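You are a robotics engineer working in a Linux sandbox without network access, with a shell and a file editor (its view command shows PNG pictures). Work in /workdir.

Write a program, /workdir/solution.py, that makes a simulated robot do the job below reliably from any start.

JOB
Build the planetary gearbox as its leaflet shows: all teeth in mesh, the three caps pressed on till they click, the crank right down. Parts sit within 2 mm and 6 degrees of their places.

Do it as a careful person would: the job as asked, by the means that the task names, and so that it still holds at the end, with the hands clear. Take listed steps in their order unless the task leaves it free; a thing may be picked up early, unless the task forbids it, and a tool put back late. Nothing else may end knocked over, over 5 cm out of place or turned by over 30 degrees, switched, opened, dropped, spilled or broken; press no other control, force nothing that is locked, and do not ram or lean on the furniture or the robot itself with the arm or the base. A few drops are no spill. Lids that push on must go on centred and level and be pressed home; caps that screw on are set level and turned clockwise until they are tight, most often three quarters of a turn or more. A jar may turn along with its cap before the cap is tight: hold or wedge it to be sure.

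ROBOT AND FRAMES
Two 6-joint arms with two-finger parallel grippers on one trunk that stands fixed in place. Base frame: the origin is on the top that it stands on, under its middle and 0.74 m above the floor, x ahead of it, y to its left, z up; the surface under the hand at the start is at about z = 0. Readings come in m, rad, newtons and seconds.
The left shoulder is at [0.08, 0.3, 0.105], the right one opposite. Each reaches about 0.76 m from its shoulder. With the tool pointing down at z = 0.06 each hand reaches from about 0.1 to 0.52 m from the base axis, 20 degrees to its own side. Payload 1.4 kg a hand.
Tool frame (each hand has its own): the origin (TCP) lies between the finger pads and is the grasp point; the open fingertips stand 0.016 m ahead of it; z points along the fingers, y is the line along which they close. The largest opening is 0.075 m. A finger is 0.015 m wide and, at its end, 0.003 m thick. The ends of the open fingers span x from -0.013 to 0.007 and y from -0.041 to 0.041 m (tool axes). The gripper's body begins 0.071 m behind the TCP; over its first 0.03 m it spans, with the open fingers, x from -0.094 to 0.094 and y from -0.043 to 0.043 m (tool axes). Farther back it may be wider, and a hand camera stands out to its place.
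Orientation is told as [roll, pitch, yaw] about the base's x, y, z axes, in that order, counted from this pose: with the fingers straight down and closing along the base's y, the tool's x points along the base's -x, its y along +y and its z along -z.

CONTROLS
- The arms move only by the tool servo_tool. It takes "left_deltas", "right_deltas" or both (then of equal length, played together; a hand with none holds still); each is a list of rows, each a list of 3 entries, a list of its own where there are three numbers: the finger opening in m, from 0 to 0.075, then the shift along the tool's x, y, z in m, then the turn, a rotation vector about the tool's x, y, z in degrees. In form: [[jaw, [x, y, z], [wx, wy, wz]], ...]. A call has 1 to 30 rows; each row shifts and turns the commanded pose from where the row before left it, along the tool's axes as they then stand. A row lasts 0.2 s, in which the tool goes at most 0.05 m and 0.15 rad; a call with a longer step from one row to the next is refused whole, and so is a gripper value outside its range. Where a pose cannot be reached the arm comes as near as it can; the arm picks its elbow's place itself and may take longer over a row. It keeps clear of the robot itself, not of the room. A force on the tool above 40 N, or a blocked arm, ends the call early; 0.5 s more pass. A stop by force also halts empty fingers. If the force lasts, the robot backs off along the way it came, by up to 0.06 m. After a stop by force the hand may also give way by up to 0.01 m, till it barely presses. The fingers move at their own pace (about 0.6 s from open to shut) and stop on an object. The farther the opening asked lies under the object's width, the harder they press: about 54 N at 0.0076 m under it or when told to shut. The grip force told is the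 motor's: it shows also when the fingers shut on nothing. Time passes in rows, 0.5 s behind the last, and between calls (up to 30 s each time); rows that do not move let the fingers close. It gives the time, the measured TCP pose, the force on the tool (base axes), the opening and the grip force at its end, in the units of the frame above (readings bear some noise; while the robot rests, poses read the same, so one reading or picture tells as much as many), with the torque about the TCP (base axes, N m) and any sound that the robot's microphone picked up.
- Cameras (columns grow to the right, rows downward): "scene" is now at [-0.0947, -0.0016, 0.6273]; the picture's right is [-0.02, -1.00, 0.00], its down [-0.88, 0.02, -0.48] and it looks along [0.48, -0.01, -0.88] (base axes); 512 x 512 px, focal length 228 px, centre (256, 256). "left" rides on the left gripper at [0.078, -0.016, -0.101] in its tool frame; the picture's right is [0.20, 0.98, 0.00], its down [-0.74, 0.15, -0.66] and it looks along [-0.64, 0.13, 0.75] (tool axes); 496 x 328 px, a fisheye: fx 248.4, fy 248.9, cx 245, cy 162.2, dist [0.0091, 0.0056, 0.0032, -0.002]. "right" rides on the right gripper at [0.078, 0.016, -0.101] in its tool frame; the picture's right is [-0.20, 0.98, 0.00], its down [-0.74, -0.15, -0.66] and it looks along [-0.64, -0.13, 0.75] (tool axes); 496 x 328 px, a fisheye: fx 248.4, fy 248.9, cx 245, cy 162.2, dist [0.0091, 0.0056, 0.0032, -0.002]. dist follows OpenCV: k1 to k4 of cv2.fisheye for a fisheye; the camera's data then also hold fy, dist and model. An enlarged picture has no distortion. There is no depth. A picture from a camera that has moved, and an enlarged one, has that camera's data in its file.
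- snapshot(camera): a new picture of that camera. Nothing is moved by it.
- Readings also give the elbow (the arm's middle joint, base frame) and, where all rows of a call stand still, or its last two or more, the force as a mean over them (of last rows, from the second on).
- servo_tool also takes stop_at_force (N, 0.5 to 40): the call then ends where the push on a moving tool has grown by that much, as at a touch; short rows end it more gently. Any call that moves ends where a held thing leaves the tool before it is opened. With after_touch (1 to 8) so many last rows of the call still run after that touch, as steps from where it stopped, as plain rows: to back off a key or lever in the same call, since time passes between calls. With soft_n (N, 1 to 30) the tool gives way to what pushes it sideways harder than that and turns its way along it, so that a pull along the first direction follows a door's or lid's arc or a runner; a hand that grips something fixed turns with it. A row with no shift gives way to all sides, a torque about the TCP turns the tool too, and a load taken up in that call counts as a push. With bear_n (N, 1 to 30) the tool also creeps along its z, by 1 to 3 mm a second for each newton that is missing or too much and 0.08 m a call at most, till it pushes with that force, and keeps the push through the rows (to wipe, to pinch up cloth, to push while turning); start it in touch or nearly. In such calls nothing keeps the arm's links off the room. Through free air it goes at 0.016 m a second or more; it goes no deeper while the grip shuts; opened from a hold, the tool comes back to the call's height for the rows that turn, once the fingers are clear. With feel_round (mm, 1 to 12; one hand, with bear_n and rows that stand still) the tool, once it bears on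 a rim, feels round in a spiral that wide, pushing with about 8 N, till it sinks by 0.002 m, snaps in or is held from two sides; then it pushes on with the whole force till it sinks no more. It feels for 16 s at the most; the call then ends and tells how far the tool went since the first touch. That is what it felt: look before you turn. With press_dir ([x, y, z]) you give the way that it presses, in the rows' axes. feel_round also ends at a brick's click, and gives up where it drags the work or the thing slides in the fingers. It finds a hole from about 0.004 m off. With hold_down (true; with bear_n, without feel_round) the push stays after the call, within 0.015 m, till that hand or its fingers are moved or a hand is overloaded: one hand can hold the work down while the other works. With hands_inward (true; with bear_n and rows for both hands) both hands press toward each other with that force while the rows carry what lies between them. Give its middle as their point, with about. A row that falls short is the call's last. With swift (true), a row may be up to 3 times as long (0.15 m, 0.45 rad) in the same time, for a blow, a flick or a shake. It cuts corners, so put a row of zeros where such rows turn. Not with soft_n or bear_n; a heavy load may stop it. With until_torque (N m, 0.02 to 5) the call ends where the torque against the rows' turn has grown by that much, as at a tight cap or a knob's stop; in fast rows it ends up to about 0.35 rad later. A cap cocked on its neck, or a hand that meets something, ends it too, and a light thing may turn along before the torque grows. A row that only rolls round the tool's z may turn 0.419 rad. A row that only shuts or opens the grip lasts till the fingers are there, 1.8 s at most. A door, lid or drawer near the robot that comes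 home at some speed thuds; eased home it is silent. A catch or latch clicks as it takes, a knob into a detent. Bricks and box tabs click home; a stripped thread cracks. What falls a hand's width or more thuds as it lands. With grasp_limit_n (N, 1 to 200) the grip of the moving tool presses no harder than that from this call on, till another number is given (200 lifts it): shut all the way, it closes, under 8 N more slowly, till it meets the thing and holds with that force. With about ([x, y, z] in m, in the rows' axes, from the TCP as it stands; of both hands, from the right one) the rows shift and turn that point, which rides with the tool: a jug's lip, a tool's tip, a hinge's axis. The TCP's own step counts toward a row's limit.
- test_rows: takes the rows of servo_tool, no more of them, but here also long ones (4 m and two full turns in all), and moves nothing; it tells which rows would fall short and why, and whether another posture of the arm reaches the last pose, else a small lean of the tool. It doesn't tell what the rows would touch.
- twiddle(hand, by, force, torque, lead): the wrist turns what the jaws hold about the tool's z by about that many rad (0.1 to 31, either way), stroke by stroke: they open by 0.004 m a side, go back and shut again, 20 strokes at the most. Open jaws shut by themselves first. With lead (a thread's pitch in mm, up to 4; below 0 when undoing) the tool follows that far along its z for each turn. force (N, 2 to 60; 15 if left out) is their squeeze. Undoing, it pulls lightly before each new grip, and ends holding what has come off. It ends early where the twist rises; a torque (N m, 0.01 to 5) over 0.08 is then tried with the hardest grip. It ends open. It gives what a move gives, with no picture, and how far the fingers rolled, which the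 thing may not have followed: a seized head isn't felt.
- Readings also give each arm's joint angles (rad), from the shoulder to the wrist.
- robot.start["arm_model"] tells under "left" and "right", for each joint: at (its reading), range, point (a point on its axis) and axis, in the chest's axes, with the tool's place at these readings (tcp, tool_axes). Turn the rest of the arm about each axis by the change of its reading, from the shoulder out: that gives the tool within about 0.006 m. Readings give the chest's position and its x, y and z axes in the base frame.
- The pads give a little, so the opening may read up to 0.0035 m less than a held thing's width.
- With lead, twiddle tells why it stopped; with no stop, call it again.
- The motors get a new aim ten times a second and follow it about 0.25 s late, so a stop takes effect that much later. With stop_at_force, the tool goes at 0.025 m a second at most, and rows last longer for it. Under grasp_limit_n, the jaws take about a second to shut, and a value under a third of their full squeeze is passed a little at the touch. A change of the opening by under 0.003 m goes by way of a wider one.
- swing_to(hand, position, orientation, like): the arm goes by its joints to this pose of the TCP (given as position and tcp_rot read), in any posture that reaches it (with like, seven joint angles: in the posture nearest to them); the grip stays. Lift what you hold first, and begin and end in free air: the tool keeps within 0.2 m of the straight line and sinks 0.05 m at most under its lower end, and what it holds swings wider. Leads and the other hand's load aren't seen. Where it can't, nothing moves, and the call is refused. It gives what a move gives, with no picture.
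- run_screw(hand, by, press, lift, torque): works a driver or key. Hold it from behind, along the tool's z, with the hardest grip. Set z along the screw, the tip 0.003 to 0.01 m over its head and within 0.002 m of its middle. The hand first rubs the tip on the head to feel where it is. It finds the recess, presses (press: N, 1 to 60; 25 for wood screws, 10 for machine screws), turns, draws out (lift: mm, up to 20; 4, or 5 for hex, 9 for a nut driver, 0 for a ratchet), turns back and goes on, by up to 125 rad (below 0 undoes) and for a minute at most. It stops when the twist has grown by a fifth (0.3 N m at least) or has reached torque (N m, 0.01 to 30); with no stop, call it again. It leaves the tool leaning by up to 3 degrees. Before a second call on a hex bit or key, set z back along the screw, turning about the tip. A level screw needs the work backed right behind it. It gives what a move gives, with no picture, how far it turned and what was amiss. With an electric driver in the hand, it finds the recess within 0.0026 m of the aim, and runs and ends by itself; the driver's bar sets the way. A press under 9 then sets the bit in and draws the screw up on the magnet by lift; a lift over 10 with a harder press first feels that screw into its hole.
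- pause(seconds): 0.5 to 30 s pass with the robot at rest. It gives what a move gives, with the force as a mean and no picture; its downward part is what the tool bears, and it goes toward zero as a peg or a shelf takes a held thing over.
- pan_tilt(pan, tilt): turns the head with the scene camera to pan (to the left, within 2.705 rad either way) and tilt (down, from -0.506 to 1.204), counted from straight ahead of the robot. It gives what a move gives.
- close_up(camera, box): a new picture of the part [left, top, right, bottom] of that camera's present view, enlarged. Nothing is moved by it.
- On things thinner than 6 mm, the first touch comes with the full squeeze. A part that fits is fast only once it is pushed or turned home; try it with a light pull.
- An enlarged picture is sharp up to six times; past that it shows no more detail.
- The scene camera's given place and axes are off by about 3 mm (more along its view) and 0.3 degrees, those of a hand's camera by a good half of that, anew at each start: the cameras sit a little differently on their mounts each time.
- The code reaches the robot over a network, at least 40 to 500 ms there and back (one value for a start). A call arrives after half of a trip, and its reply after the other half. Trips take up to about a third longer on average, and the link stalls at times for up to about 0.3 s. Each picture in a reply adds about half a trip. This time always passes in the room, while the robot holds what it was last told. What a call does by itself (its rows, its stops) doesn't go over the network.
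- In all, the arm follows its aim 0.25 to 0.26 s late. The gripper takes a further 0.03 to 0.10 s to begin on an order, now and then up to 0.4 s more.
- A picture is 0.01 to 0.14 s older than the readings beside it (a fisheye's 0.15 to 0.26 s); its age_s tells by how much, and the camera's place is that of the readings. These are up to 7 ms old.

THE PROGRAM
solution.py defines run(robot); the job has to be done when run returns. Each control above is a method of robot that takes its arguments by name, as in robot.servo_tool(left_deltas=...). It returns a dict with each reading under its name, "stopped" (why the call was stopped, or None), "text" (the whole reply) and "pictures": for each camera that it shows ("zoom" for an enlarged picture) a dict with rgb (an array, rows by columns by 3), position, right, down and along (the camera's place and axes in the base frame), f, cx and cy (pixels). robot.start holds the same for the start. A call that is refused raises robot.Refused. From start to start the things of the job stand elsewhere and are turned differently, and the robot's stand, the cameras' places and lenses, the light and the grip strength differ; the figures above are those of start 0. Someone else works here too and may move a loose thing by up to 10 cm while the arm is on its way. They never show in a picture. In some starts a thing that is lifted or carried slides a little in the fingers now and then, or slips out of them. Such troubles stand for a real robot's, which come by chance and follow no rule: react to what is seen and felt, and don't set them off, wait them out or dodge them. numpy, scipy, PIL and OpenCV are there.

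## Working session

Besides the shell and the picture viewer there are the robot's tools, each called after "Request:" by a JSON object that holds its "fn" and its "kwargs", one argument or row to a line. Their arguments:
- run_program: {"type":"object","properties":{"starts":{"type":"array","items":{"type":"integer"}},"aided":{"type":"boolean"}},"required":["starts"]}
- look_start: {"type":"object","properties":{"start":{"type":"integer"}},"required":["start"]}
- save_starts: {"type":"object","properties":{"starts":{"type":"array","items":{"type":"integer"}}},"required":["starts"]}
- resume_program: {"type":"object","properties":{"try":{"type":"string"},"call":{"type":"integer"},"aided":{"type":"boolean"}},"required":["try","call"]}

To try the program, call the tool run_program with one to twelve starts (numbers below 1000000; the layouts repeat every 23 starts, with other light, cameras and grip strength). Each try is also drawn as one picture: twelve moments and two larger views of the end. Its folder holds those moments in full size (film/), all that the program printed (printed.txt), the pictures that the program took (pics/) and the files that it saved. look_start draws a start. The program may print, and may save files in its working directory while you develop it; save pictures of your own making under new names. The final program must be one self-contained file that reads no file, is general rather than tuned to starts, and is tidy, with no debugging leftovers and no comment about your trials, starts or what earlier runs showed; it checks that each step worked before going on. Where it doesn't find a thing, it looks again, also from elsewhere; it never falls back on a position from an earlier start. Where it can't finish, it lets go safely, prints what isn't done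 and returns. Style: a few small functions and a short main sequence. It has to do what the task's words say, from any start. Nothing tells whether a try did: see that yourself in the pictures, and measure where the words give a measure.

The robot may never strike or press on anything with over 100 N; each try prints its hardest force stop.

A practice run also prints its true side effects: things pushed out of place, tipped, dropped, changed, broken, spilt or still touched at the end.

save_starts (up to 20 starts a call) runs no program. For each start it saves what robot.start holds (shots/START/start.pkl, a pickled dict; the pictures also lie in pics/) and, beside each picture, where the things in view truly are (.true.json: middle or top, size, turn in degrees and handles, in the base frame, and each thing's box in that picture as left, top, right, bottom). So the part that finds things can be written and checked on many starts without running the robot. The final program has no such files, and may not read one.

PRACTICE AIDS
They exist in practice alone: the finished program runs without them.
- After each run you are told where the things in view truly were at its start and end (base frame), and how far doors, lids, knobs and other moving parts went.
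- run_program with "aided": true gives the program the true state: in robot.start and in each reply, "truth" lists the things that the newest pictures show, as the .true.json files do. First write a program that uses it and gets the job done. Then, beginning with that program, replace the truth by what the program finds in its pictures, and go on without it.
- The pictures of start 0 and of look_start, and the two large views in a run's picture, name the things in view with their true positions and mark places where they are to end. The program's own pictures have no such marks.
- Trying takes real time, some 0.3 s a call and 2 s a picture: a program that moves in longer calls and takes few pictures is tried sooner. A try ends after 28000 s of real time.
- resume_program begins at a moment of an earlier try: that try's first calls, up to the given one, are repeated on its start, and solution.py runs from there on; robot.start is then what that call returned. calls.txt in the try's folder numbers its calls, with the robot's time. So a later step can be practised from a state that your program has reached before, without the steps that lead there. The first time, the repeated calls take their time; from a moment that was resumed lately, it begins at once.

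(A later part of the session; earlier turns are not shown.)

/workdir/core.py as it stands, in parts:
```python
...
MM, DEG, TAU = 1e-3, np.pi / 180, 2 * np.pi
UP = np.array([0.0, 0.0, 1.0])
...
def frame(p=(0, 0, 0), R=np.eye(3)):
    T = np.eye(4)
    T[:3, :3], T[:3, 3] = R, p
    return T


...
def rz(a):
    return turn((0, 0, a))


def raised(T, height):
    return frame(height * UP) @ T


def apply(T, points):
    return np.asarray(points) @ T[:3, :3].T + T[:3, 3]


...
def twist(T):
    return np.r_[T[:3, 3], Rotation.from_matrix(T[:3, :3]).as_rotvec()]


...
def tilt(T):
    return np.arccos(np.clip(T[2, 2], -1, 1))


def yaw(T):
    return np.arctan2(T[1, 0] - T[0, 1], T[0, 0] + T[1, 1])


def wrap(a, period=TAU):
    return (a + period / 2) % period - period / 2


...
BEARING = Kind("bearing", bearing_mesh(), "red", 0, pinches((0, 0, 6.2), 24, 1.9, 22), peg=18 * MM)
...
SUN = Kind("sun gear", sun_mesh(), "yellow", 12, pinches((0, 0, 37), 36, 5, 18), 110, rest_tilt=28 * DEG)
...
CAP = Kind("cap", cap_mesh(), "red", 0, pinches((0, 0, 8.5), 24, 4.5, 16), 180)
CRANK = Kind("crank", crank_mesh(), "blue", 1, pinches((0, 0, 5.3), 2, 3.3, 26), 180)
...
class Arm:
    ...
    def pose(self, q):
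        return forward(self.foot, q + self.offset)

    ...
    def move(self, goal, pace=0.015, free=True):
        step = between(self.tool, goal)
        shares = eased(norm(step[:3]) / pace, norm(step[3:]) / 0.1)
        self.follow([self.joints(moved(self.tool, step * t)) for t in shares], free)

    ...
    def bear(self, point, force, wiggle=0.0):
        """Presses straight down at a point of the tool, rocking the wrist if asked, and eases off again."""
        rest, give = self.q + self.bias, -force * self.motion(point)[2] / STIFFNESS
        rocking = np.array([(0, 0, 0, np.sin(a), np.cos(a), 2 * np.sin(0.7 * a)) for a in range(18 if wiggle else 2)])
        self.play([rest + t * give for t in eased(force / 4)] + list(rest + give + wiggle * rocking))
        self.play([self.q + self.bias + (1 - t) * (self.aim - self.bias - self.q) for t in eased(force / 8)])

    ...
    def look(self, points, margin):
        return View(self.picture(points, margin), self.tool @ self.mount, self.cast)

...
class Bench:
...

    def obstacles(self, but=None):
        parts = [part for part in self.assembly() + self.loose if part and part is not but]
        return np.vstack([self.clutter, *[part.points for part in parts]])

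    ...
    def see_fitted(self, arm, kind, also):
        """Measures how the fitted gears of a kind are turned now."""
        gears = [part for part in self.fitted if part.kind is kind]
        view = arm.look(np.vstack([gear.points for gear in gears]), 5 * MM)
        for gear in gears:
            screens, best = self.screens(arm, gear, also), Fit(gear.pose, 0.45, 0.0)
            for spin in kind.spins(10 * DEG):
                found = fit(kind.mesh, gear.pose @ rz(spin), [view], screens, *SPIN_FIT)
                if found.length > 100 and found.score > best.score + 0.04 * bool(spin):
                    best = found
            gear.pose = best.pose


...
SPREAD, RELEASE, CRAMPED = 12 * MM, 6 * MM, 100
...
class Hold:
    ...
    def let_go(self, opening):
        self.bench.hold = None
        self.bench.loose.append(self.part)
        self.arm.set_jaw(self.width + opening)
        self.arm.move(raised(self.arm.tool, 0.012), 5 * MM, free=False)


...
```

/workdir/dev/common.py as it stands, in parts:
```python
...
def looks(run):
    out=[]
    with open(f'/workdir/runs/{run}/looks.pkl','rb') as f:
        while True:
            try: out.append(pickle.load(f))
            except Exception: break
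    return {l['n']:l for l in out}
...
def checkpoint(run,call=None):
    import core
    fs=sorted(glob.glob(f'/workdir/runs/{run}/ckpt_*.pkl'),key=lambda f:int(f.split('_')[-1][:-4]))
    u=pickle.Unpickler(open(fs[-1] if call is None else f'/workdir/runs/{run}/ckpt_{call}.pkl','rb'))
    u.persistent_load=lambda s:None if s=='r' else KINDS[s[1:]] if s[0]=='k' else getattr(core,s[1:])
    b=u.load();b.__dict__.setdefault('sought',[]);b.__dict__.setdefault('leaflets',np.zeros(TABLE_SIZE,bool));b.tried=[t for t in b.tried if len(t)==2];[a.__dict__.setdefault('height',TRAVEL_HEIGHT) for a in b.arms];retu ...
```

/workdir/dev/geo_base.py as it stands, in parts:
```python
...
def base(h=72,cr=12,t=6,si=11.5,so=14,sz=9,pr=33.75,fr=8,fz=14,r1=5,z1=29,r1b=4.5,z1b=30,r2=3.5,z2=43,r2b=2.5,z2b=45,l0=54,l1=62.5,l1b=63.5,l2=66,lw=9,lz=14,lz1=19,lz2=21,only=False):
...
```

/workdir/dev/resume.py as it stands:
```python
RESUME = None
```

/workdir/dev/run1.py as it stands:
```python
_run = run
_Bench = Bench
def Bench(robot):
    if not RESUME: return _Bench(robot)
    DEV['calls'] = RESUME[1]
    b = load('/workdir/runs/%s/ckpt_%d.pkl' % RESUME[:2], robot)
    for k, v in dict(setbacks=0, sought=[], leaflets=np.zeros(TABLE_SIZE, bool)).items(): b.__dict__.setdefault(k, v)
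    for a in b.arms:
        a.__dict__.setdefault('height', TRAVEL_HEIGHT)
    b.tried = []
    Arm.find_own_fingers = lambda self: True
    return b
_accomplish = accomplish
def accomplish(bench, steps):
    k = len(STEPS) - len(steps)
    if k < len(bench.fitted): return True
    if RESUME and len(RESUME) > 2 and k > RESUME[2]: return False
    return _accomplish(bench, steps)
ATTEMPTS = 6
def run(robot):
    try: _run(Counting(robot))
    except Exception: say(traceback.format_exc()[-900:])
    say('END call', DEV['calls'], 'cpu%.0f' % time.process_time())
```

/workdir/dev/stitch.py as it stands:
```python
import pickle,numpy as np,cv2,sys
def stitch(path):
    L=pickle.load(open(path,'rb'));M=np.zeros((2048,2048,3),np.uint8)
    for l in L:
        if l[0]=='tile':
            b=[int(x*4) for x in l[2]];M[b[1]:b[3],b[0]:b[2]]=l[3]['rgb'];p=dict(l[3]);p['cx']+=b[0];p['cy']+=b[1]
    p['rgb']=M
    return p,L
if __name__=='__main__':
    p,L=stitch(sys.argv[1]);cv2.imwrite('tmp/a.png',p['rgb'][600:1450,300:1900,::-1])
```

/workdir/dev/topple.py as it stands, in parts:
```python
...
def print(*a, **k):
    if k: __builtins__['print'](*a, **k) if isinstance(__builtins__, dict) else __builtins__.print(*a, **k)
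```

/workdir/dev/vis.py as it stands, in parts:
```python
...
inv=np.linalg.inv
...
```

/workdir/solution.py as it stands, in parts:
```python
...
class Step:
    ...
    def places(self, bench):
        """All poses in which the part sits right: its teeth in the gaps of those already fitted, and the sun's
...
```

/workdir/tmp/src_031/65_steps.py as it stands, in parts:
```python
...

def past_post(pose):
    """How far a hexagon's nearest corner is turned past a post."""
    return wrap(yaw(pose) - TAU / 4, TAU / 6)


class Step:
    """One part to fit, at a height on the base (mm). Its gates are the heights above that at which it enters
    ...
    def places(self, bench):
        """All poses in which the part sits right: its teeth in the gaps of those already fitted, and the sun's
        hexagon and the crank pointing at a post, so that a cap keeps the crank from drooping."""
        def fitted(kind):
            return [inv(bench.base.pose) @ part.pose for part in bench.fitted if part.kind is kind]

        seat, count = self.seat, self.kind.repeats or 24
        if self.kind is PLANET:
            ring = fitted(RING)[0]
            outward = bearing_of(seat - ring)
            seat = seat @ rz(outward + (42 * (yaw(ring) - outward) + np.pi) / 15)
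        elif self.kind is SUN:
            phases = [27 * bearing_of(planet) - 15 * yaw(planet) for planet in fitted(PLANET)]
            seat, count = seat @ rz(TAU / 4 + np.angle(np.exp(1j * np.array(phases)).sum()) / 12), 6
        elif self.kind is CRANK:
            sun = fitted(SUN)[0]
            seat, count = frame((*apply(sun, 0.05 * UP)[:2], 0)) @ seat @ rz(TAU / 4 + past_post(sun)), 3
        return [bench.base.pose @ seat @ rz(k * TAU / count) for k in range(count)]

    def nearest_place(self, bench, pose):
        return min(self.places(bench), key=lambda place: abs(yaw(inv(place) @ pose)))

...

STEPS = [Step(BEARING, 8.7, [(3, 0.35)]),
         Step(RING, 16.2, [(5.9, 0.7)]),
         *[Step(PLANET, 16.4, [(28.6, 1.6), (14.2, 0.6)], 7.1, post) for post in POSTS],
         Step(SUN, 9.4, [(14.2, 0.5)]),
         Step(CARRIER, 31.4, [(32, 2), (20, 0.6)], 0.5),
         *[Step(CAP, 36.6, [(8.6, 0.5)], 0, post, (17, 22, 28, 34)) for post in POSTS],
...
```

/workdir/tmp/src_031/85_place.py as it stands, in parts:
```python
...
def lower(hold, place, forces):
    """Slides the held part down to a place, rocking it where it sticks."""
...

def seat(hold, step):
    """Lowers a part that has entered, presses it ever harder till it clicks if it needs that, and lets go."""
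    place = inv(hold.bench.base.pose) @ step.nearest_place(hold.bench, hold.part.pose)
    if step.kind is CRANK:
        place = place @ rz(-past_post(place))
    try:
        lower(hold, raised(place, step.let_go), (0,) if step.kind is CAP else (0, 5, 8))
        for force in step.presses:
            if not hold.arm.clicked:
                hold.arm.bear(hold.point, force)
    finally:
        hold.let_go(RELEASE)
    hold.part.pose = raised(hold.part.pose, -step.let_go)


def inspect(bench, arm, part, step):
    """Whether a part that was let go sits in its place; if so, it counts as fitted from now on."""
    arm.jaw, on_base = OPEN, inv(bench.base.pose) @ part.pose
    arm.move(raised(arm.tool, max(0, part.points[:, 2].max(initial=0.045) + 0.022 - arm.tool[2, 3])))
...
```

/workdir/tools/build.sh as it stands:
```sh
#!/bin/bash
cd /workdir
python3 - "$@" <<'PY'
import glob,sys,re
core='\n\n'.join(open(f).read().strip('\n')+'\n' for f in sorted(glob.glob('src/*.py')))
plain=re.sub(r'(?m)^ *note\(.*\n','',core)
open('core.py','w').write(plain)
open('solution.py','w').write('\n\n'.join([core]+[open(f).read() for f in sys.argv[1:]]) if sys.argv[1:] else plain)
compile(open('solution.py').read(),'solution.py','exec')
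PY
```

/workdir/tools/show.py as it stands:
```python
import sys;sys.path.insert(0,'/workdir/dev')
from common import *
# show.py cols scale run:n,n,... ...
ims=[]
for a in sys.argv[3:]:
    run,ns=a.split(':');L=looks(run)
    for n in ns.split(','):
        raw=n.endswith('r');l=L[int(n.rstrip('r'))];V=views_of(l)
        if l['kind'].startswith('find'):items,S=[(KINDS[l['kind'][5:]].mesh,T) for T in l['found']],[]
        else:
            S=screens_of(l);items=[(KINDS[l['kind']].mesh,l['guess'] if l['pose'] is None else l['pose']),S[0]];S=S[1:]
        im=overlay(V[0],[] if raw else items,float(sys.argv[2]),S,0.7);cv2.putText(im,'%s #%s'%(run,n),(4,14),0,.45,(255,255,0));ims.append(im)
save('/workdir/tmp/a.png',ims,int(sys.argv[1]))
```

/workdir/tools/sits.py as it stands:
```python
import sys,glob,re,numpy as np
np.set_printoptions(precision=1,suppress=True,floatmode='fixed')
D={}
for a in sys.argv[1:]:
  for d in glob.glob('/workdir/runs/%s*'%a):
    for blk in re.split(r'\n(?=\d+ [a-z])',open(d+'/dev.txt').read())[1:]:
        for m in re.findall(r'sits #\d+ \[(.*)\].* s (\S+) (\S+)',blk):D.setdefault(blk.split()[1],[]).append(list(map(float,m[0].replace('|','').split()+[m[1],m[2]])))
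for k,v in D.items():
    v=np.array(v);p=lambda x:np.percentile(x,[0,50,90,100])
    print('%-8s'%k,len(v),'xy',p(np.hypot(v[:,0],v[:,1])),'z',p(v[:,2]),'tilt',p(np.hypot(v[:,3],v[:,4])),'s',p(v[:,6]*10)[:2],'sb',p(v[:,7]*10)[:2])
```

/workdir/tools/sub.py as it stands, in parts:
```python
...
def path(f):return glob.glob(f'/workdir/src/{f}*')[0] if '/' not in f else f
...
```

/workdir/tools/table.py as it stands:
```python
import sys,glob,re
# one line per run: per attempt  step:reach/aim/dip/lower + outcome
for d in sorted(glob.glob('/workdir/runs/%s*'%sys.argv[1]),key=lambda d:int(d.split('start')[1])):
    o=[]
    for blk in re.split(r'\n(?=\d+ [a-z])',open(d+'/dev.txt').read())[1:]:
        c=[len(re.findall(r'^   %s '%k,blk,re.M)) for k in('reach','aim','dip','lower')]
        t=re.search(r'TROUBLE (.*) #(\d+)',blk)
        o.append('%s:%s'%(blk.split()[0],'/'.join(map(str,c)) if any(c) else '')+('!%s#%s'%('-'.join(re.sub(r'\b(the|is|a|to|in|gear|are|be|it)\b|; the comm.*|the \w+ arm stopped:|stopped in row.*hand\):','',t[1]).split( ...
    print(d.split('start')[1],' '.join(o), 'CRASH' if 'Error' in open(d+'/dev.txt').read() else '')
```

```bash
cd /workdir; python3 tools/table.py 032; python3 tools/sits.py 032; for s in 145 148 161 162; do echo == $s; grep -B6 -A4 TROUBLE runs/032_start$s/dev.txt | cut -c1-200; done
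```

```text
126 0:2/3/1/0 1:5/3/1/1 2:2/6/2/1 3:2/6/2/1 4:3/5/2/1 5:3/3/1/1 6:2/5/2/1 7:2/3/1/1 8:2/3/1/1 9:3/5/1/1 10:3/4/1/1 
140 0:2/4/1/0 1:2/3/1/1 2:2/5/2/1 3:2/5/2/1 4:3/6/2/1 5:2/3/1/1 6:2/5/2/1 7:3/3/1/1 8:2/3/1/1 9:3/5/1/1 10:3/3/1/1 
141 0:2/5/1/0 1:5/3/1/1 2:2/5/2/1 3:4/5/2/1 4:2/5/2/1 5:2/0/0/0 5:3/3/1/1 6:3/4/2/1 7:3/4/1/1 8:3/3/1/1 9:2/3/1/1 10:3/3/1/1 
142 0:4/3/1/0 1:2/3/1/1 2:2/6/2/1 3:3/7/2/1 4:3/5/2/1 5:4/0/0/0 5:6/0/0/0 5:2/3/1/1 6:4/5/2/1 7:3/3/1/1 8:2/3/1/1 9:5/3/1/1 10:3/3/1/1 
143 0:4/3/1/0 1:2/3/1/1 2:2/5/2/1 3:3/5/2/1 4:2/5/3/0 5:3/6/1/1 6:5/5/2/1 7:2/7/1/1 8:3/6/4/1 9:3/3/1/1 10:3/3/1/1 
144 0:2/0/0/0!right-arm-stopped:-held-#4 0:3/3/2/0 1:2/3/1/1 2:2/5/2/1 3:2/5/2/1 4:2/5/2/1 5:2/3/1/1 6:4/4/2/1 7:2/4/1/1 8:3/4/1/1 9:3/3/1/1 10:3/3/1/1 
145 0:3/3/1/0 1:!ring-not-where-was#19 1:3/3/1/1 2:2/6/3/1 3:2/5/2/1 4:2/5/2/1 5:2/6/1/1 6:4/6/2/1 7:3/4/1/1 8:2/4/1/1 9:5/5/1/1 10:3/4/1/1 
146 0:2/7/1/0 1:3/4/1/2 2:3/6/2/1 3:2/6/2/1 4:3/5/3/1 5:2/0/0/0!sun-not-hand#125 5:2/4/1/1 6:3/5/2/1 7:3/3/1/1 8:2/5/1/1 9:5/6/3/1 10:3/3/1/1 
148 0:3/3/1/0 1:3/3/1/1 2:3/6/2/1 3:2/6/2/1 4:3/5/2/1 5:3/0/0/0 5:2/5/1/1 6:2/4/2/1 7:3/7/1/1 8:!cap-not-where-was#187 8:3/3/1/1 9:6/6/2/1 10:3/5/1/1 
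149 0:2/5/1/0 1:5/3/1/1 2:2/5/2/1 3:3/5/2/1 4:2/8/4/1 5:2/4/1/1 6:3/5/2/1 7:4/5/1/1 8:2/3/1/1 9:3/3/1/1 10:3/3/1/3 
161 0:4/3/1/0 1:3/4/1/3 2:2/6/3/0 3:2/6/2/1 4:3/6/3/0 5:2/4/1/1 6:2/5/2/1 7:!cap-not-where-was#162 7:5/3/1/1 8:5/7/2/1 9:5/2/1/1 10:5/4/1/1 
162 0:2/5/1/0 1:4/6/1/1 2:3/4/2/1 3:!planet-not-where-was#70 3:2/6/2/1 4:3/8/4/1 5:2/4/1/1 6:2/5/2/1 7:2/3/1/1 8:3/2/1/1 9:4/3/1/1 10:6/2/1/3 
bearing  12 xy [0.1 0.3 0.4 0.5] z [-1.1 -0.8 -0.5 -0.5] tilt [0.0 0.2 0.4 0.6] s [7.8 8.1] sb [7.4 8.2]
ring     12 xy [0.3 0.7 1.0 1.1] z [-0.7 -0.4 -0.3 -0.2] tilt [0.0 0.1 0.2 0.2] s [6.8 7.5] sb [6.8 7.1]
planet   36 xy [0.1 0.2 0.4 0.6] z [-0.5 -0.1  0.1  0.2] tilt [0.0 0.1 0.1 0.2] s [6.8 7.5] sb [6.0 7.5]
sun      12 xy [0.1 0.8 1.0 1.0] z [-0.2  0.0  0.3  0.5] tilt [0.1 0.2 0.4 0.4] s [7.3 7.9] sb [7.2 8.1]
carrier  12 xy [0.1 0.3 0.4 0.5] z [-0.2  0.0  0.1  0.2] tilt [0.1 0.3 0.5 0.5] s [7.8 8.4] sb [7.8 8.2]
cap      36 xy [0.1 0.3 1.2 1.6] z [-0.2  0.3  1.1  1.5] tilt [0.0 0.2 1.0 1.4] s [6.9 8.6] sb [6.5 8.1]
crank    12 xy [0.1 0.9 1.5 1.8] z [0.5 0.8 1.1 1.1] tilt [2.1 3.7 3.8 4.0] s [5.3 7.9] sb [8.0 8.5]
== 145
   aim #13 [1.7 -0.4 3.0 | 0.1 -0.3 -0.4] F -0.6 0.1 0.3 g20.4 s 0.74 0.79
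   dip #15 [-0.3 -0.2 -3.5 | 0.3 1.3 -0.4] F -1.5 0.3 1.2 g20.4 s 0.80 0.77
   sits #17 [-0.2 -0.2 -0.8 | 0.0 -0.0 -0.4] F -0.3 0.0 -1.2 g75.0 s 0.84 0.83
1 ring gear call 64 t103 cpu16
   find #18 ring gear ['385.9 -47.4 -0.7 t0 s0.88']
  take right 386.6 -48.6 -0.0 tilt 0 lean 0 off 0.8 0.0 0.3 0.4 -1.6 -0.1 foot 6.1 -2.7 -0.3
TROUBLE the ring gear is not where it was #19 call 75 track<track<take<take
  survey call 88 ['base 268 -244 t0', 'ring 443 -10 t0', 'plan 155 -85 t0', 'plan 261 -48 t0', 'plan 129 -164 t1', 'sun  259 -574 t1', 'carr 316 -454 t0', 'cap 459 -161 t0', 'cap 454 -231 t0', 'cap 40
1 ring gear call 88 t138 cpu29
   find #20 ring gear ['442.9 -8.8 -0.1 t0 s0.91']
  take right 442.9 -8.8 -0.1 tilt 0 lean 0 off 0.8 0.0 0.3 0.4 -1.6 -0.1 foot 6.1 -2.7 -0.3
== 148
   call 536 t780 {'heard': 'snap'}
   bear #183 [0.0 0.0 0.0 | 0.0 0.0 0.0] F 2.1 1.7 16.4 g15.0 s 0.79 0.83
   sits #185 [0.1 -0.0 -0.0 | 0.1 -0.1 0.2] F 0.4 0.3 -0.5 g75.0 s 0.81 0.86
8 cap call 543 t788 cpu60
   find #186 cap ['389.8 104.5 0.1 t0 s1.03']
  take left 389.8 103.9 0.0 tilt 0 lean 0 off -0.6 0.1 -1.9 -4.1 0.2 1.1 foot -23.5 2.0 -6.4
TROUBLE the cap is not where it was #187 call 554 track<track<take<take
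  survey call 565 ['base 232 44 t0', 'cap 405 10 t0', 'cap 458 25 t0', 'cran 415 -56 t0']
8 cap call 565 t834 cpu67
   find #188 cap ['402.7 10.3 -2.4 t1 s1.06']
  take right 402.7 10.3 -2.4 tilt 1 lean 0 off 0.1 0.8 -0.0 1.4 -1.8 0.5 foot 9.1 1.3 1.1
== 161
   dip #156 [-1.1 -0.8 -4.2 | -0.8 1.6 -0.1] F -0.7 -1.5 0.0 g16.6 s 0.91 0.87
   lower #158 [0.1 -0.1 -0.3 | 0.2 0.3 -0.0] F 0.9 1.1 2.6 g16.6 s 0.84 0.83
   sits #160 [0.1 -0.2 0.0 | -0.1 -0.0 -0.0] F -0.3 0.5 -0.1 g74.6 s 0.83 0.84
7 cap call 470 t600 cpu54
   find #161 cap ['356.7 -27.7 -3.4 t1 s1.04']
  take right 357.5 -26.3 -0.2 tilt 1 lean 10 off -0.3 1.4 0.6 3.6 0.3 -0.3 foot 17.7 -4.3 4.8
TROUBLE the cap is not where it was #162 call 481 track<track<take<take
  survey call 494 ['base 243 -64 t0', 'cap 385 27 t0', 'cap 422 -1 t0', 'cap 485 21 t0', 'cran 433 -133 t0']
7 cap call 494 t631 cpu62
   find #163 cap ['375.9 27.5 0.5 t0 s0.98', '411.7 -1.1 -0.4 t0 s0.94']
  take right 375.9 27.5 0.5 tilt 0 lean 10 off -0.3 1.4 0.6 3.6 0.3 -0.3 foot 17.7 -4.3 4.8
== 162
   dip #64 [-0.2 0.1 -2.5 | 0.9 0.2 -0.0] F -0.8 0.9 0.1 g40.5 s 0.77 0.74
   lower #66 [-0.0 0.1 -0.2 | 0.5 0.1 -0.1] F 1.1 -1.9 -0.4 g40.5 s 0.77 0.76
   sits #68 [-0.2 0.0 0.0 | 0.1 -0.1 -0.4] F 0.0 0.5 -0.4 g75.0 s 0.80 0.75
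3 planet gear call 211 t259 cpu32
   find #69 planet gear ['309.4 138.7 -1.6 t1 s0.88']
  take left 308.5 138.8 -0.2 tilt 1 lean 0 off -1.6 -0.6 -1.1 -3.2 4.2 3.7 foot -15.0 -11.2 -5.4
TROUBLE the planet gear is not where it was #70 call 218 track<track<take<take
  survey call 228 ['base 163 19 t0', 'plan 254 323 t0', 'plan 265 193 t0', 'sun  153 -195 t0', 'carr 365 -189 t0', 'cap 422 -52 t0', 'cap 467 -23 t0', 'cap 452 160 t0', 'cran 316 24 t0']
3 planet gear call 228 t280 cpu45
   find #71 planet gear ['265.1 193.0 -0.9 t1 s0.90']
  take left 265.1 193.0 -0.9 tilt 1 lean 0 off -1.6 -0.6 -1.1 -3.2 4.2 3.7 foot -15.0 -11.2 -5.4
```

```bash
cd /workdir && ls runs/032_start126 | grep -v ckpt; ls runs/032_start126/film | head -30; ls runs/032_start126/pics | tail -4; ls dev tools | tr '\n' ' '; grep -H "sits" runs/032_start*/dev.txt | awk -F: '{a[$1]=$0} END{for(k in a)print a[k]}' | sort | cut -c1-120
```

```text
calls.txt
dev.txt
film
film.png
looks.pkl
moves.pkl
pics
printed.txt
solution.py
00_0s.png
01_42s.png
02_77s.png
03_100s.png
04_128s.png
05_178s.png
06_224s.png
07_310s.png
08_383s.png
09_473s.png
10_651s.png
11_717s.png
705_zoom.json
705_zoom.png
706_zoom.json
706_zoom.png
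dev: armchar.py armchar2.py b_all.py b_all2.py b_cap.py b_scale.py bench_fit.py bundle.py char2.py char2a.py char3.py collect.py common.py geo2.py geo_base.py geo_finger.py geo_parts.py j.py kin.py lag.py log.py reach.py reach2.py reach3.py reach4.py resume.py run1.py run_sun.py selfc.py selfc2.py selfc3.py selfc4.py selfc5.py selfc6.py selfc7.py stitch.py t1.py t10.py t11.py t12.py t13.py t14.py t15.py t16.py t17.py t18.py t19.py t2.py t20.py t21.py t22.py t23.py t24.py t25.py t26.py t27.py t28.py t29.py t3.py t30.py t31.py t32.py t33.py t34.py t35.py t36.py t37.py t38.py t39.py t4.py t40.py t41.py t42.py t43.py t44.py t45.py t5.py t6.py t7.py t8.py t9.py topple.py vis.py  tools: brief.py build.sh mont.py movedparts.py show.py sits.py sub.py table.py runs/032_start126/dev.txt:   sits #232 [1.1 -0.5 0.7 | 0.2 3.5 -6.6] F 0.4 0.2 -0.9 g74.8 s 0.79 0.88
runs/032_start140/dev.txt:   sits #227 [1.0 0.2 0.6 | 0.1 2.9 2.5] F -0.2 -0.4 -1.1 g74.8 s 0.53 0.83
runs/032_start141/dev.txt:   sits #234 [1.4 -0.3 0.5 | -0.1 3.5 -12.9] F -0.8 0.8 -0.9 g74.8 s 0.81 0.89
runs/032_start142/dev.txt:   sits #250 [-0.6 -0.2 0.8 | -0.2 3.7 2.2] F 0.5 -1.0 -1.0 g74.9 s 0.79 0.87
runs/032_start143/dev.txt:   sits #253 [-0.4 0.1 1.0 | -0.1 3.6 -0.9] F 0.5 0.4 -0.9 g74.9 s 0.79 0.89
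runs/032_start144/dev.txt:   sits #230 [-0.5 -0.1 0.6 | 0.4 3.6 0.8] F 0.1 -0.3 -0.9 g75.0 s 0.80 0.88
runs/032_start145/dev.txt:   sits #248 [-0.6 -0.6 0.8 | 0.0 3.8 3.4] F 0.2 -0.1 -1.6 g75.0 s 0.80 0.84
runs/032_start146/dev.txt:   sits #261 [1.8 0.2 0.7 | -0.1 2.1 7.0] F -0.7 0.3 -2.0 g74.9 s 0.59 0.80
runs/032_start148/dev.txt:   sits #260 [0.1 0.4 0.9 | 0.4 3.8 0.7] F -0.6 -2.5 -1.1 g75.0 s 0.80 0.86
runs/032_start149/dev.txt:   sits #248 [1.4 0.2 0.7 | -0.3 3.7 13.6] F 0.3 -0.5 -0.8 g74.5 s 0.78 0.83
runs/032_start161/dev.txt:   sits #259 [1.5 -0.1 1.1 | -0.2 4.0 9.7] F 0.4 0.2 -1.3 g75.0 s 0.72 0.84
runs/032_start162/dev.txt:   sits #250 [-0.0 0.1 1.1 | 0.0 3.8 2.4] F -0.1 -0.3 -0.3 g74.5 s 0.79 0.82
```

```bash
cd /workdir/dev && export OMP_NUM_THREADS=1 OPENBLAS_NUM_THREADS=1; cat > t46.py <<'E'
from common import *
for d in sorted(glob.glob('/workdir/runs/03[02]_*')):
    run=d.split('/')[-1];L=looks(run);l=L[max(L)]
    if l['kind']!='crank' or l['pose'] is None:continue
    B=dict(l['others'])['base'];T=inv(B)@l['pose'];N=frame((0,0,.0515))@rz(yaw(T))
    m=twist(inv(N)@T)
    print(run,'origin',m[:3]*1e3,'hub mid',(apply(inv(N)@T,(0,0,.0047))-(0,0,.0047))*1e3,'mid',(apply(inv(N)@T,(.022,0,.016))-(.022,0,.016))*1e3,'tilt %.1f'%(tilt(T)/DEG),'past post %.1f'%(wrap(yaw(T)-TAU/4,TAU/3)/DEG),'s%.2f'%l['score'])
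E
python3 t46.py; cd ..; python3 tools/show.py 4 0.6 032_start126:232r 032_start146:261,261r 032_start140:227 032_start161:259,259r 032_start142:250,250r
```

```text
030_start116 origin [ 1.05 -0.1   0.79] hub mid [ 1.35 -0.1   0.78] mid [ 2.03 -0.08 -0.64] tilt 3.6 past post 1.3 s0.81
030_start117 origin [0.89 0.   0.12] hub mid [1.26 0.13 0.11] mid [ 2.08  0.42 -1.67] tilt 4.8 past post -0.3 s0.52
030_start118 origin [-0.77  0.01  0.79] hub mid [-0.47  0.02  0.78] mid [ 0.2   0.07 -0.64] tilt 3.6 past post 1.6 s0.80
030_start119 origin [ 1.34 -0.23  0.66] hub mid [ 1.6  -0.23  0.65] mid [ 2.2  -0.23 -0.6 ] tilt 3.2 past post 1.2 s0.76
030_start120 origin [-0.06 -0.02  0.7 ] hub mid [ 0.26 -0.05  0.69] mid [ 0.98 -0.13 -0.84] tilt 3.9 past post -0.7 s0.80
030_start121 origin [-0.21  0.16  0.79] hub mid [0.09 0.15 0.78] mid [ 0.76  0.12 -0.64] tilt 3.6 past post 0.1 s0.74
030_start122 origin [-0.22  0.02  0.74] hub mid [0.08 0.05 0.73] mid [ 0.77  0.13 -0.72] tilt 3.7 past post 1.1 s0.80
030_start123 origin [ 0.58 -0.17  1.34] hub mid [ 0.93 -0.09  1.33] mid [ 1.7   0.07 -0.32] tilt 4.3 past post 1.3 s0.73
030_start126 origin [-140.79  128.48  -38.63] hub mid [-140.88  133.18  -43.42] mid [-141.11  144.91  -54.5 ] tilt 91.1 past post -0.1 s0.71
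030_start138 origin [1.68 0.29 0.93] hub mid [2.01 0.29 0.92] mid [ 2.75  0.28 -0.64] tilt 4.0 past post -0.3 s0.71
030_start139 origin [ 0.31 -0.36  0.95] hub mid [ 0.63 -0.34  0.94] mid [ 1.33 -0.3  -0.56] tilt 3.8 past post 0.5 s0.79
030_start147 origin [ 0.14 -0.35  0.84] hub mid [ 0.34 -0.31  0.83] mid [ 0.81 -0.24 -0.12] tilt 2.5 past post 1.0 s0.62
032_start126 origin [ 1.39 -0.28  0.71] hub mid [ 1.68 -0.28  0.7 ] mid [ 2.34 -0.27 -0.68] tilt 3.5 past post 1.3 s0.79
032_start140 origin [1.12 0.34 0.55] hub mid [1.36 0.32 0.55] mid [ 1.9   0.3  -0.57] tilt 2.9 past post -0.5 s0.53
032_start141 origin [ 1.39 -0.05  0.47] hub mid [ 1.68 -0.01  0.46] mid [ 2.33  0.08 -0.9 ] tilt 3.5 past post 2.0 s0.81
032_start142 origin [-0.62 -0.42  0.78] hub mid [-0.32 -0.41  0.77] mid [ 0.37 -0.4  -0.68] tilt 3.7 past post -0.9 s0.79
032_start143 origin [-0.84  0.23  0.97] hub mid [-0.54  0.25  0.97] mid [ 0.13  0.27 -0.45] tilt 3.6 past post 0.5 s0.79
032_start144 origin [-0.62 -0.33  0.64] hub mid [-0.33 -0.36  0.63] mid [ 0.34 -0.44 -0.78] tilt 3.6 past post -0.9 s0.80
032_start145 origin [-0.54 -0.74  0.82] hub mid [-0.23 -0.75  0.81] mid [ 0.47 -0.77 -0.67] tilt 3.8 past post -0.6 s0.80
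032_start146 origin [ 1.86 -0.38  0.72] hub mid [ 2.03 -0.38  0.72] mid [ 2.43 -0.38 -0.09] tilt 2.1 past post -2.1 s0.59
032_start148 origin [-0.94  0.18  0.94] hub mid [-0.63  0.15  0.93] mid [ 0.06  0.06 -0.54] tilt 3.8 past post 0.1 s0.80
032_start149 origin [ 1.36 -0.22  0.67] hub mid [ 1.67 -0.23  0.66] mid [ 2.35 -0.26 -0.78] tilt 3.7 past post -1.3 s0.78
032_start161 origin [1.72 0.18 1.07] hub mid [2.05 0.17 1.06] mid [ 2.78  0.14 -0.49] tilt 4.0 past post -0.3 s0.72
032_start162 origin [-0.24 -0.29  1.11] hub mid [ 0.08 -0.3   1.1 ] mid [ 0.78 -0.32 -0.39] tilt 3.8 past post -0.4 s0.79
```

View /workdir/tmp/a.png

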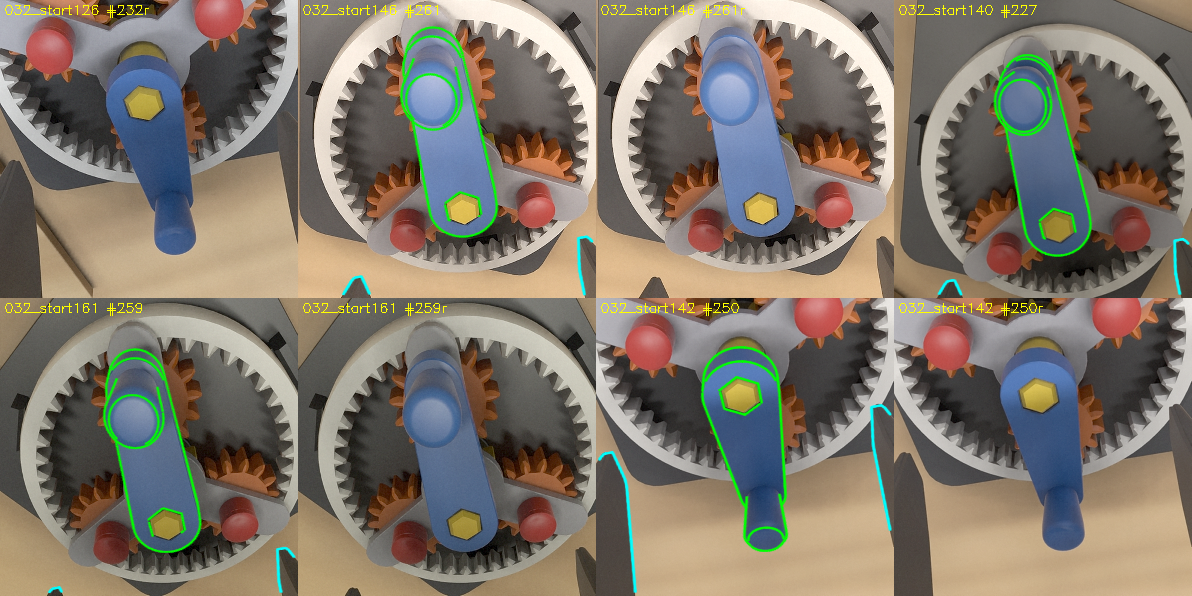

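```bash
cd /workdir/dev && export OMP_NUM_THREADS=1 OPENBLAS_NUM_THREADS=1; cat > t47.py <<'E'
from common import *
for d in sorted(glob.glob('/workdir/runs/%s_*'%sys.argv[1])):
    run=d.split('/')[-1];L=looks(run);n=max(L);l=L[n]
    if l['kind']!='crank' or l['pose'] is None:continue
    out=[]
    for k in (n-5,n-3):
        if L[k]['kind']!='crank' or L[k+1]['kind']!='base':continue
        T=inv(inv(L[k+1]['tool'])@L[k+1]['pose'])@inv(L[k]['tool'])@L[k]['pose'];N=frame((0,0,.0515))@rz(yaw(T));m=twist(inv(N)@T);out.append('%5.1f %4.1f %4.1f t%4.1f'%(*m[:3]*1e3,m[4]/DEG))
    B=dict(l['others'])['base'];T=inv(B)@l['pose'];N=frame((0,0,.0515))@rz(yaw(T));m=twist(inv(N)@T)
    foot=np.array([.06,.3 if l['side']=='left' else -.3]);p=B[:2,3]-foot
    print(run,' | '.join(out),'| end %5.1f %4.1f %4.1f t%4.1f'%(*m[:3]*1e3,m[4]/DEG),'knob in tool x %.0f'%(inv(l['tool'])@l['pose'])[0,0],'knob vs radial %4.0f'%(wrap(yaw(l['pose'])-np.arctan2(p[1],p[0]))/DEG),'r %.2f'%norm(p),'lean %.0f'%(180-tilt(l['tool'])/DEG))
E
python3 t47.py '03[02]'
```

```text
030_start116   1.0 -0.4  1.9 t 4.8 |  -0.7  0.4  0.1 t-0.9 | end   1.1 -0.1  0.8 t 3.6 knob in tool x -1 knob vs radial   19 r 0.30 lean 1
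030_start117   0.4  0.1  1.2 t 0.1 |   0.4 -0.3  1.1 t-0.1 | end   0.9  0.0  0.1 t 4.5 knob in tool x 1 knob vs radial  144 r 0.20 lean 0
030_start118  -1.0  0.9  7.0 t 1.6 |  -0.7  0.6  0.4 t 0.4 | end  -0.8  0.0  0.8 t 3.6 knob in tool x -1 knob vs radial   -8 r 0.24 lean 0
030_start119  -0.6  0.1  6.4 t 2.3 |  -0.1 -0.1  0.2 t 0.2 | end   1.3 -0.2  0.7 t 3.2 knob in tool x -1 knob vs radial   -5 r 0.21 lean 0
030_start120  -1.5 -0.2  2.2 t 0.9 |  -1.8 -0.1  2.0 t 0.4 | end  -0.1 -0.0  0.7 t 3.9 knob in tool x -1 knob vs radial  -17 r 0.30 lean 1
030_start121  -1.3  1.2  2.1 t 0.1 |  -1.1  1.0  2.1 t 0.2 | end  -0.2  0.2  0.8 t 3.6 knob in tool x -1 knob vs radial  -11 r 0.25 lean 12
030_start122  -1.0  0.3  7.7 t 2.1 |   0.2  0.4  0.1 t 0.0 | end  -0.2  0.0  0.7 t 3.7 knob in tool x -1 knob vs radial  -11 r 0.22 lean 0
030_start123   1.2 -0.4  8.7 t-2.0 |   1.3  0.1  0.9 t 0.3 | end   0.6 -0.2  1.3 t 4.2 knob in tool x 1 knob vs radial -164 r 0.25 lean 10
030_start126  | end -140.8 128.5 -38.6 t-1.8 knob in tool x 0 knob vs radial -156 r 0.24 lean 30
030_start138   1.3  1.1  7.3 t-2.1 |   0.5  0.6  0.9 t 0.0 | end   1.7  0.3  0.9 t 4.0 knob in tool x 1 knob vs radial  172 r 0.29 lean 10
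030_start139  -0.7 -0.7  1.7 t 0.2 |  -1.7 -0.3  2.1 t 0.9 | end   0.3 -0.4  0.9 t 3.8 knob in tool x -1 knob vs radial   18 r 0.29 lean 2
030_start147   1.9 -0.5  7.5 t-2.6 |   0.1 -0.3  0.9 t-0.0 | end   0.1 -0.3  0.8 t 2.5 knob in tool x 1 knob vs radial -170 r 0.19 lean 0
032_start126  -0.3 -0.4  7.6 t 2.0 |   0.2 -0.4  0.2 t 0.1 | end   1.4 -0.3  0.7 t 3.5 knob in tool x -1 knob vs radial  -34 r 0.23 lean 1
032_start140   1.3  0.5  7.2 t-2.2 |   0.7  0.1  0.9 t 0.3 | end   1.1  0.3  0.6 t 2.9 knob in tool x 1 knob vs radial  145 r 0.20 lean 1
032_start141  -1.3  0.3  7.7 t 1.9 |  -0.4 -0.2  0.2 t 0.1 | end   1.4 -0.0  0.5 t 3.5 knob in tool x -1 knob vs radial   -7 r 0.23 lean 0
032_start142  -1.1 -0.3  6.6 t 2.4 |  -0.2 -0.6  0.3 t 0.4 | end  -0.6 -0.4  0.8 t 3.7 knob in tool x -1 knob vs radial   -8 r 0.20 lean 0
032_start143  -0.3  0.4  8.0 t 1.4 |  -0.4  0.6  0.1 t 0.2 | end  -0.8  0.2  1.0 t 3.6 knob in tool x -1 knob vs radial  -15 r 0.30 lean 0
032_start144  -0.7 -0.5  7.6 t 1.3 |  -0.5 -0.6  0.4 t 0.6 | end  -0.6 -0.3  0.6 t 3.6 knob in tool x -1 knob vs radial  -11 r 0.26 lean 1
032_start145  -0.7 -0.3  7.1 t 2.3 |  -0.2 -1.1  0.3 t 0.3 | end  -0.5 -0.7  0.8 t 3.8 knob in tool x -1 knob vs radial  -16 r 0.22 lean 0
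032_start146   0.5 -0.9  7.2 t-1.7 |   0.4 -0.5  0.9 t-0.2 | end   1.9 -0.4  0.7 t 2.1 knob in tool x 1 knob vs radial -168 r 0.25 lean 10
032_start148  -1.3  0.4  8.9 t 1.2 |  -0.9  0.3  0.5 t 0.2 | end  -0.9  0.2  0.9 t 3.8 knob in tool x -1 knob vs radial   -9 r 0.38 lean 0
032_start149  -2.0  0.3  1.8 t 0.2 |  -2.1  0.2  2.0 t 0.3 | end   1.4 -0.2  0.7 t 3.7 knob in tool x -1 knob vs radial  -39 r 0.23 lean 2
032_start161   1.1  1.2  7.7 t-1.4 |   0.5  1.0  0.9 t 0.1 | end   1.7  0.2  1.1 t 4.0 knob in tool x 1 knob vs radial  171 r 0.30 lean 10
032_start162  -1.9 -0.2  1.6 t 0.2 |  -1.9 -0.6  1.7 t 0.3 | end  -0.2 -0.3  1.1 t 3.8 knob in tool x -1 knob vs radial   17 r 0.30 lean 2
```

```bash
cd /workdir && export OMP_NUM_THREADS=1 OPENBLAS_NUM_THREADS=1; cp -r src tmp/src_032 && python3 - <<'E'
import sys,re; sys.path.insert(0,'tools'); from sub import *
sub('60','''    def obstacles(self, but=None):''','''    def gears(self, kind):
        return [part for part in self.fitted if part.kind is kind]

    def obstacles(self, but=None):''')
sub('60','''        gears = [part for part in self.fitted if part.kind is kind]
        view = arm.look(np.vstack([gear.points for gear in gears]), 5 * MM)
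        for gear in gears:
''','''        view = arm.look(np.vstack([gear.points for gear in self.gears(kind)]), 5 * MM)
        for gear in self.gears(kind):
''')
sub('65','''for part in bench.fitted if part.kind is kind]''','''for part in bench.gears(kind)]''')
fn('85','seat','''def seat(hold, step):
    """Lowers a part that has entered, presses it ever harder till it clicks if it needs that, and lets go.
    The crank takes the sun along: it is turned over a cap and drawn back, against the lean that its knob gives it."""
    bench, arm = hold.bench, hold.arm
    if step.kind is CRANK:
        bench.gears(SUN)[0].pose = bench.base.pose @ SUN_STEP.seat @ rz(TAU / 4)
    place = inv(bench.base.pose) @ step.nearest_place(bench, hold.part.pose)
    try:
        lower(hold, raised(place, step.let_go), (0,) if step.kind is CAP else (0, 5, 8))
        for force in step.presses:
            if not arm.clicked:
                arm.bear(hold.point, force)
        if step.kind is CRANK:
            arm.move(frame(-3.5 * MM * hold.part.pose[:3, 0]) @ arm.tool, MM, free=False)
    finally:
        hold.let_go(RELEASE)
    hold.part.pose = raised(hold.part.pose, -step.let_go)
''')
sub('65','''STEPS = [Step(BEARING''','''SUN_STEP = Step(SUN, 9.4, [(14.2, 0.5)])
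STEPS = [Step(BEARING''')
sub('65','''         Step(SUN, 9.4, [(14.2, 0.5)]),
''','''         SUN_STEP,
''')
fn('65','past_post','')
sub('65','''            seat, count = frame((*apply(sun, 0.05 * UP)[:2], 0)) @ seat @ rz(TAU / 4 + past_post(sun)), 3
''','''            top, past_post = apply(sun, 0.05 * UP) * (1, 1, 0), wrap(yaw(sun) - TAU / 4, TAU / 6)
            seat, count = frame(top) @ seat @ rz(TAU / 4 + past_post), 3
''')
E
sed -n 1,16p src/65_steps.py; grep -n "past_post" src/*; sed -n '/^def seat/,/^def inspect/p' src/85_place.py | tail -5
```

```text
# ---------------------------------------------------------------- the leaflet's steps

POSTS = [frame(apply(rz(TAU / 4 + k * TAU / 3), (33.75 * MM, 0, 0))) for k in range(3)]


def bearing_of(pose):
    return np.arctan2(pose[1, 3], pose[0, 3])


class Step:
    """One part to fit, at a height on the base (mm). Its gates are the heights above that at which it enters
    something, each with how well it has to be aimed; it is let go at a height, or pressed with some forces (N)."""

    def __init__(self, kind, height, gates, let_go=0.0, post=frame(), presses=()):
        self.kind, self.seat, self.let_go, self.presses = kind, raised(post, height * MM), let_go * MM, presses
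        self.gates, self.entry = np.array(gates) * MM, gates[0][0] * MM
src/65_steps.py:35:            top, past_post = apply(sun, 0.05 * UP) * (1, 1, 0), wrap(yaw(sun) - TAU / 4, TAU / 6)
src/65_steps.py:36:            seat, count = frame(top) @ seat @ rz(TAU / 4 + past_post), 3
        hold.let_go(RELEASE)
    hold.part.pose = raised(hold.part.pose, -step.let_go)


def inspect(bench, arm, part, step):
```

```bash
cd /workdir && export OMP_NUM_THREADS=1 OPENBLAS_NUM_THREADS=1; tools/build.sh && awk 'length>120{print FILENAME": "FNR}' solution.py; python3 - <<'E'
import sys;sys.path.insert(0,'dev')
from common import *
b=checkpoint('032_start126');print([p.kind.name for p in b.fitted])
print([yaw(inv(b.base.pose)@T)/DEG for T in STEPS[10].places(b)])
b.gears(SUN)[0].pose = b.base.pose @ SUN_STEP.seat @ rz(TAU / 4)
print([twist(inv(b.base.pose)@T)*[1e3,1e3,1e3,57.3,57.3,57.3] for T in STEPS[10].places(b)])
E
tools/build.sh dev/log.py dev/resume.py dev/run1.py
```

```text
['bearing', 'ring gear', 'planet gear', 'planet gear', 'planet gear', 'sun gear', 'carrier', 'cap', 'cap', 'cap']
[np.float64(91.52665137243241), np.float64(-148.4733486275676), np.float64(-28.473348627567617)]
[array([ 0.  , -0.  , 51.5 ,  0.  ,  0.  , 90.01]), array([   0.  ,   -0.  ,   51.5 ,    0.  ,    0.  , -150.01]), array([  0. ,  -0. ,  51.5,   0. ,   0. , -30. ])]
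```

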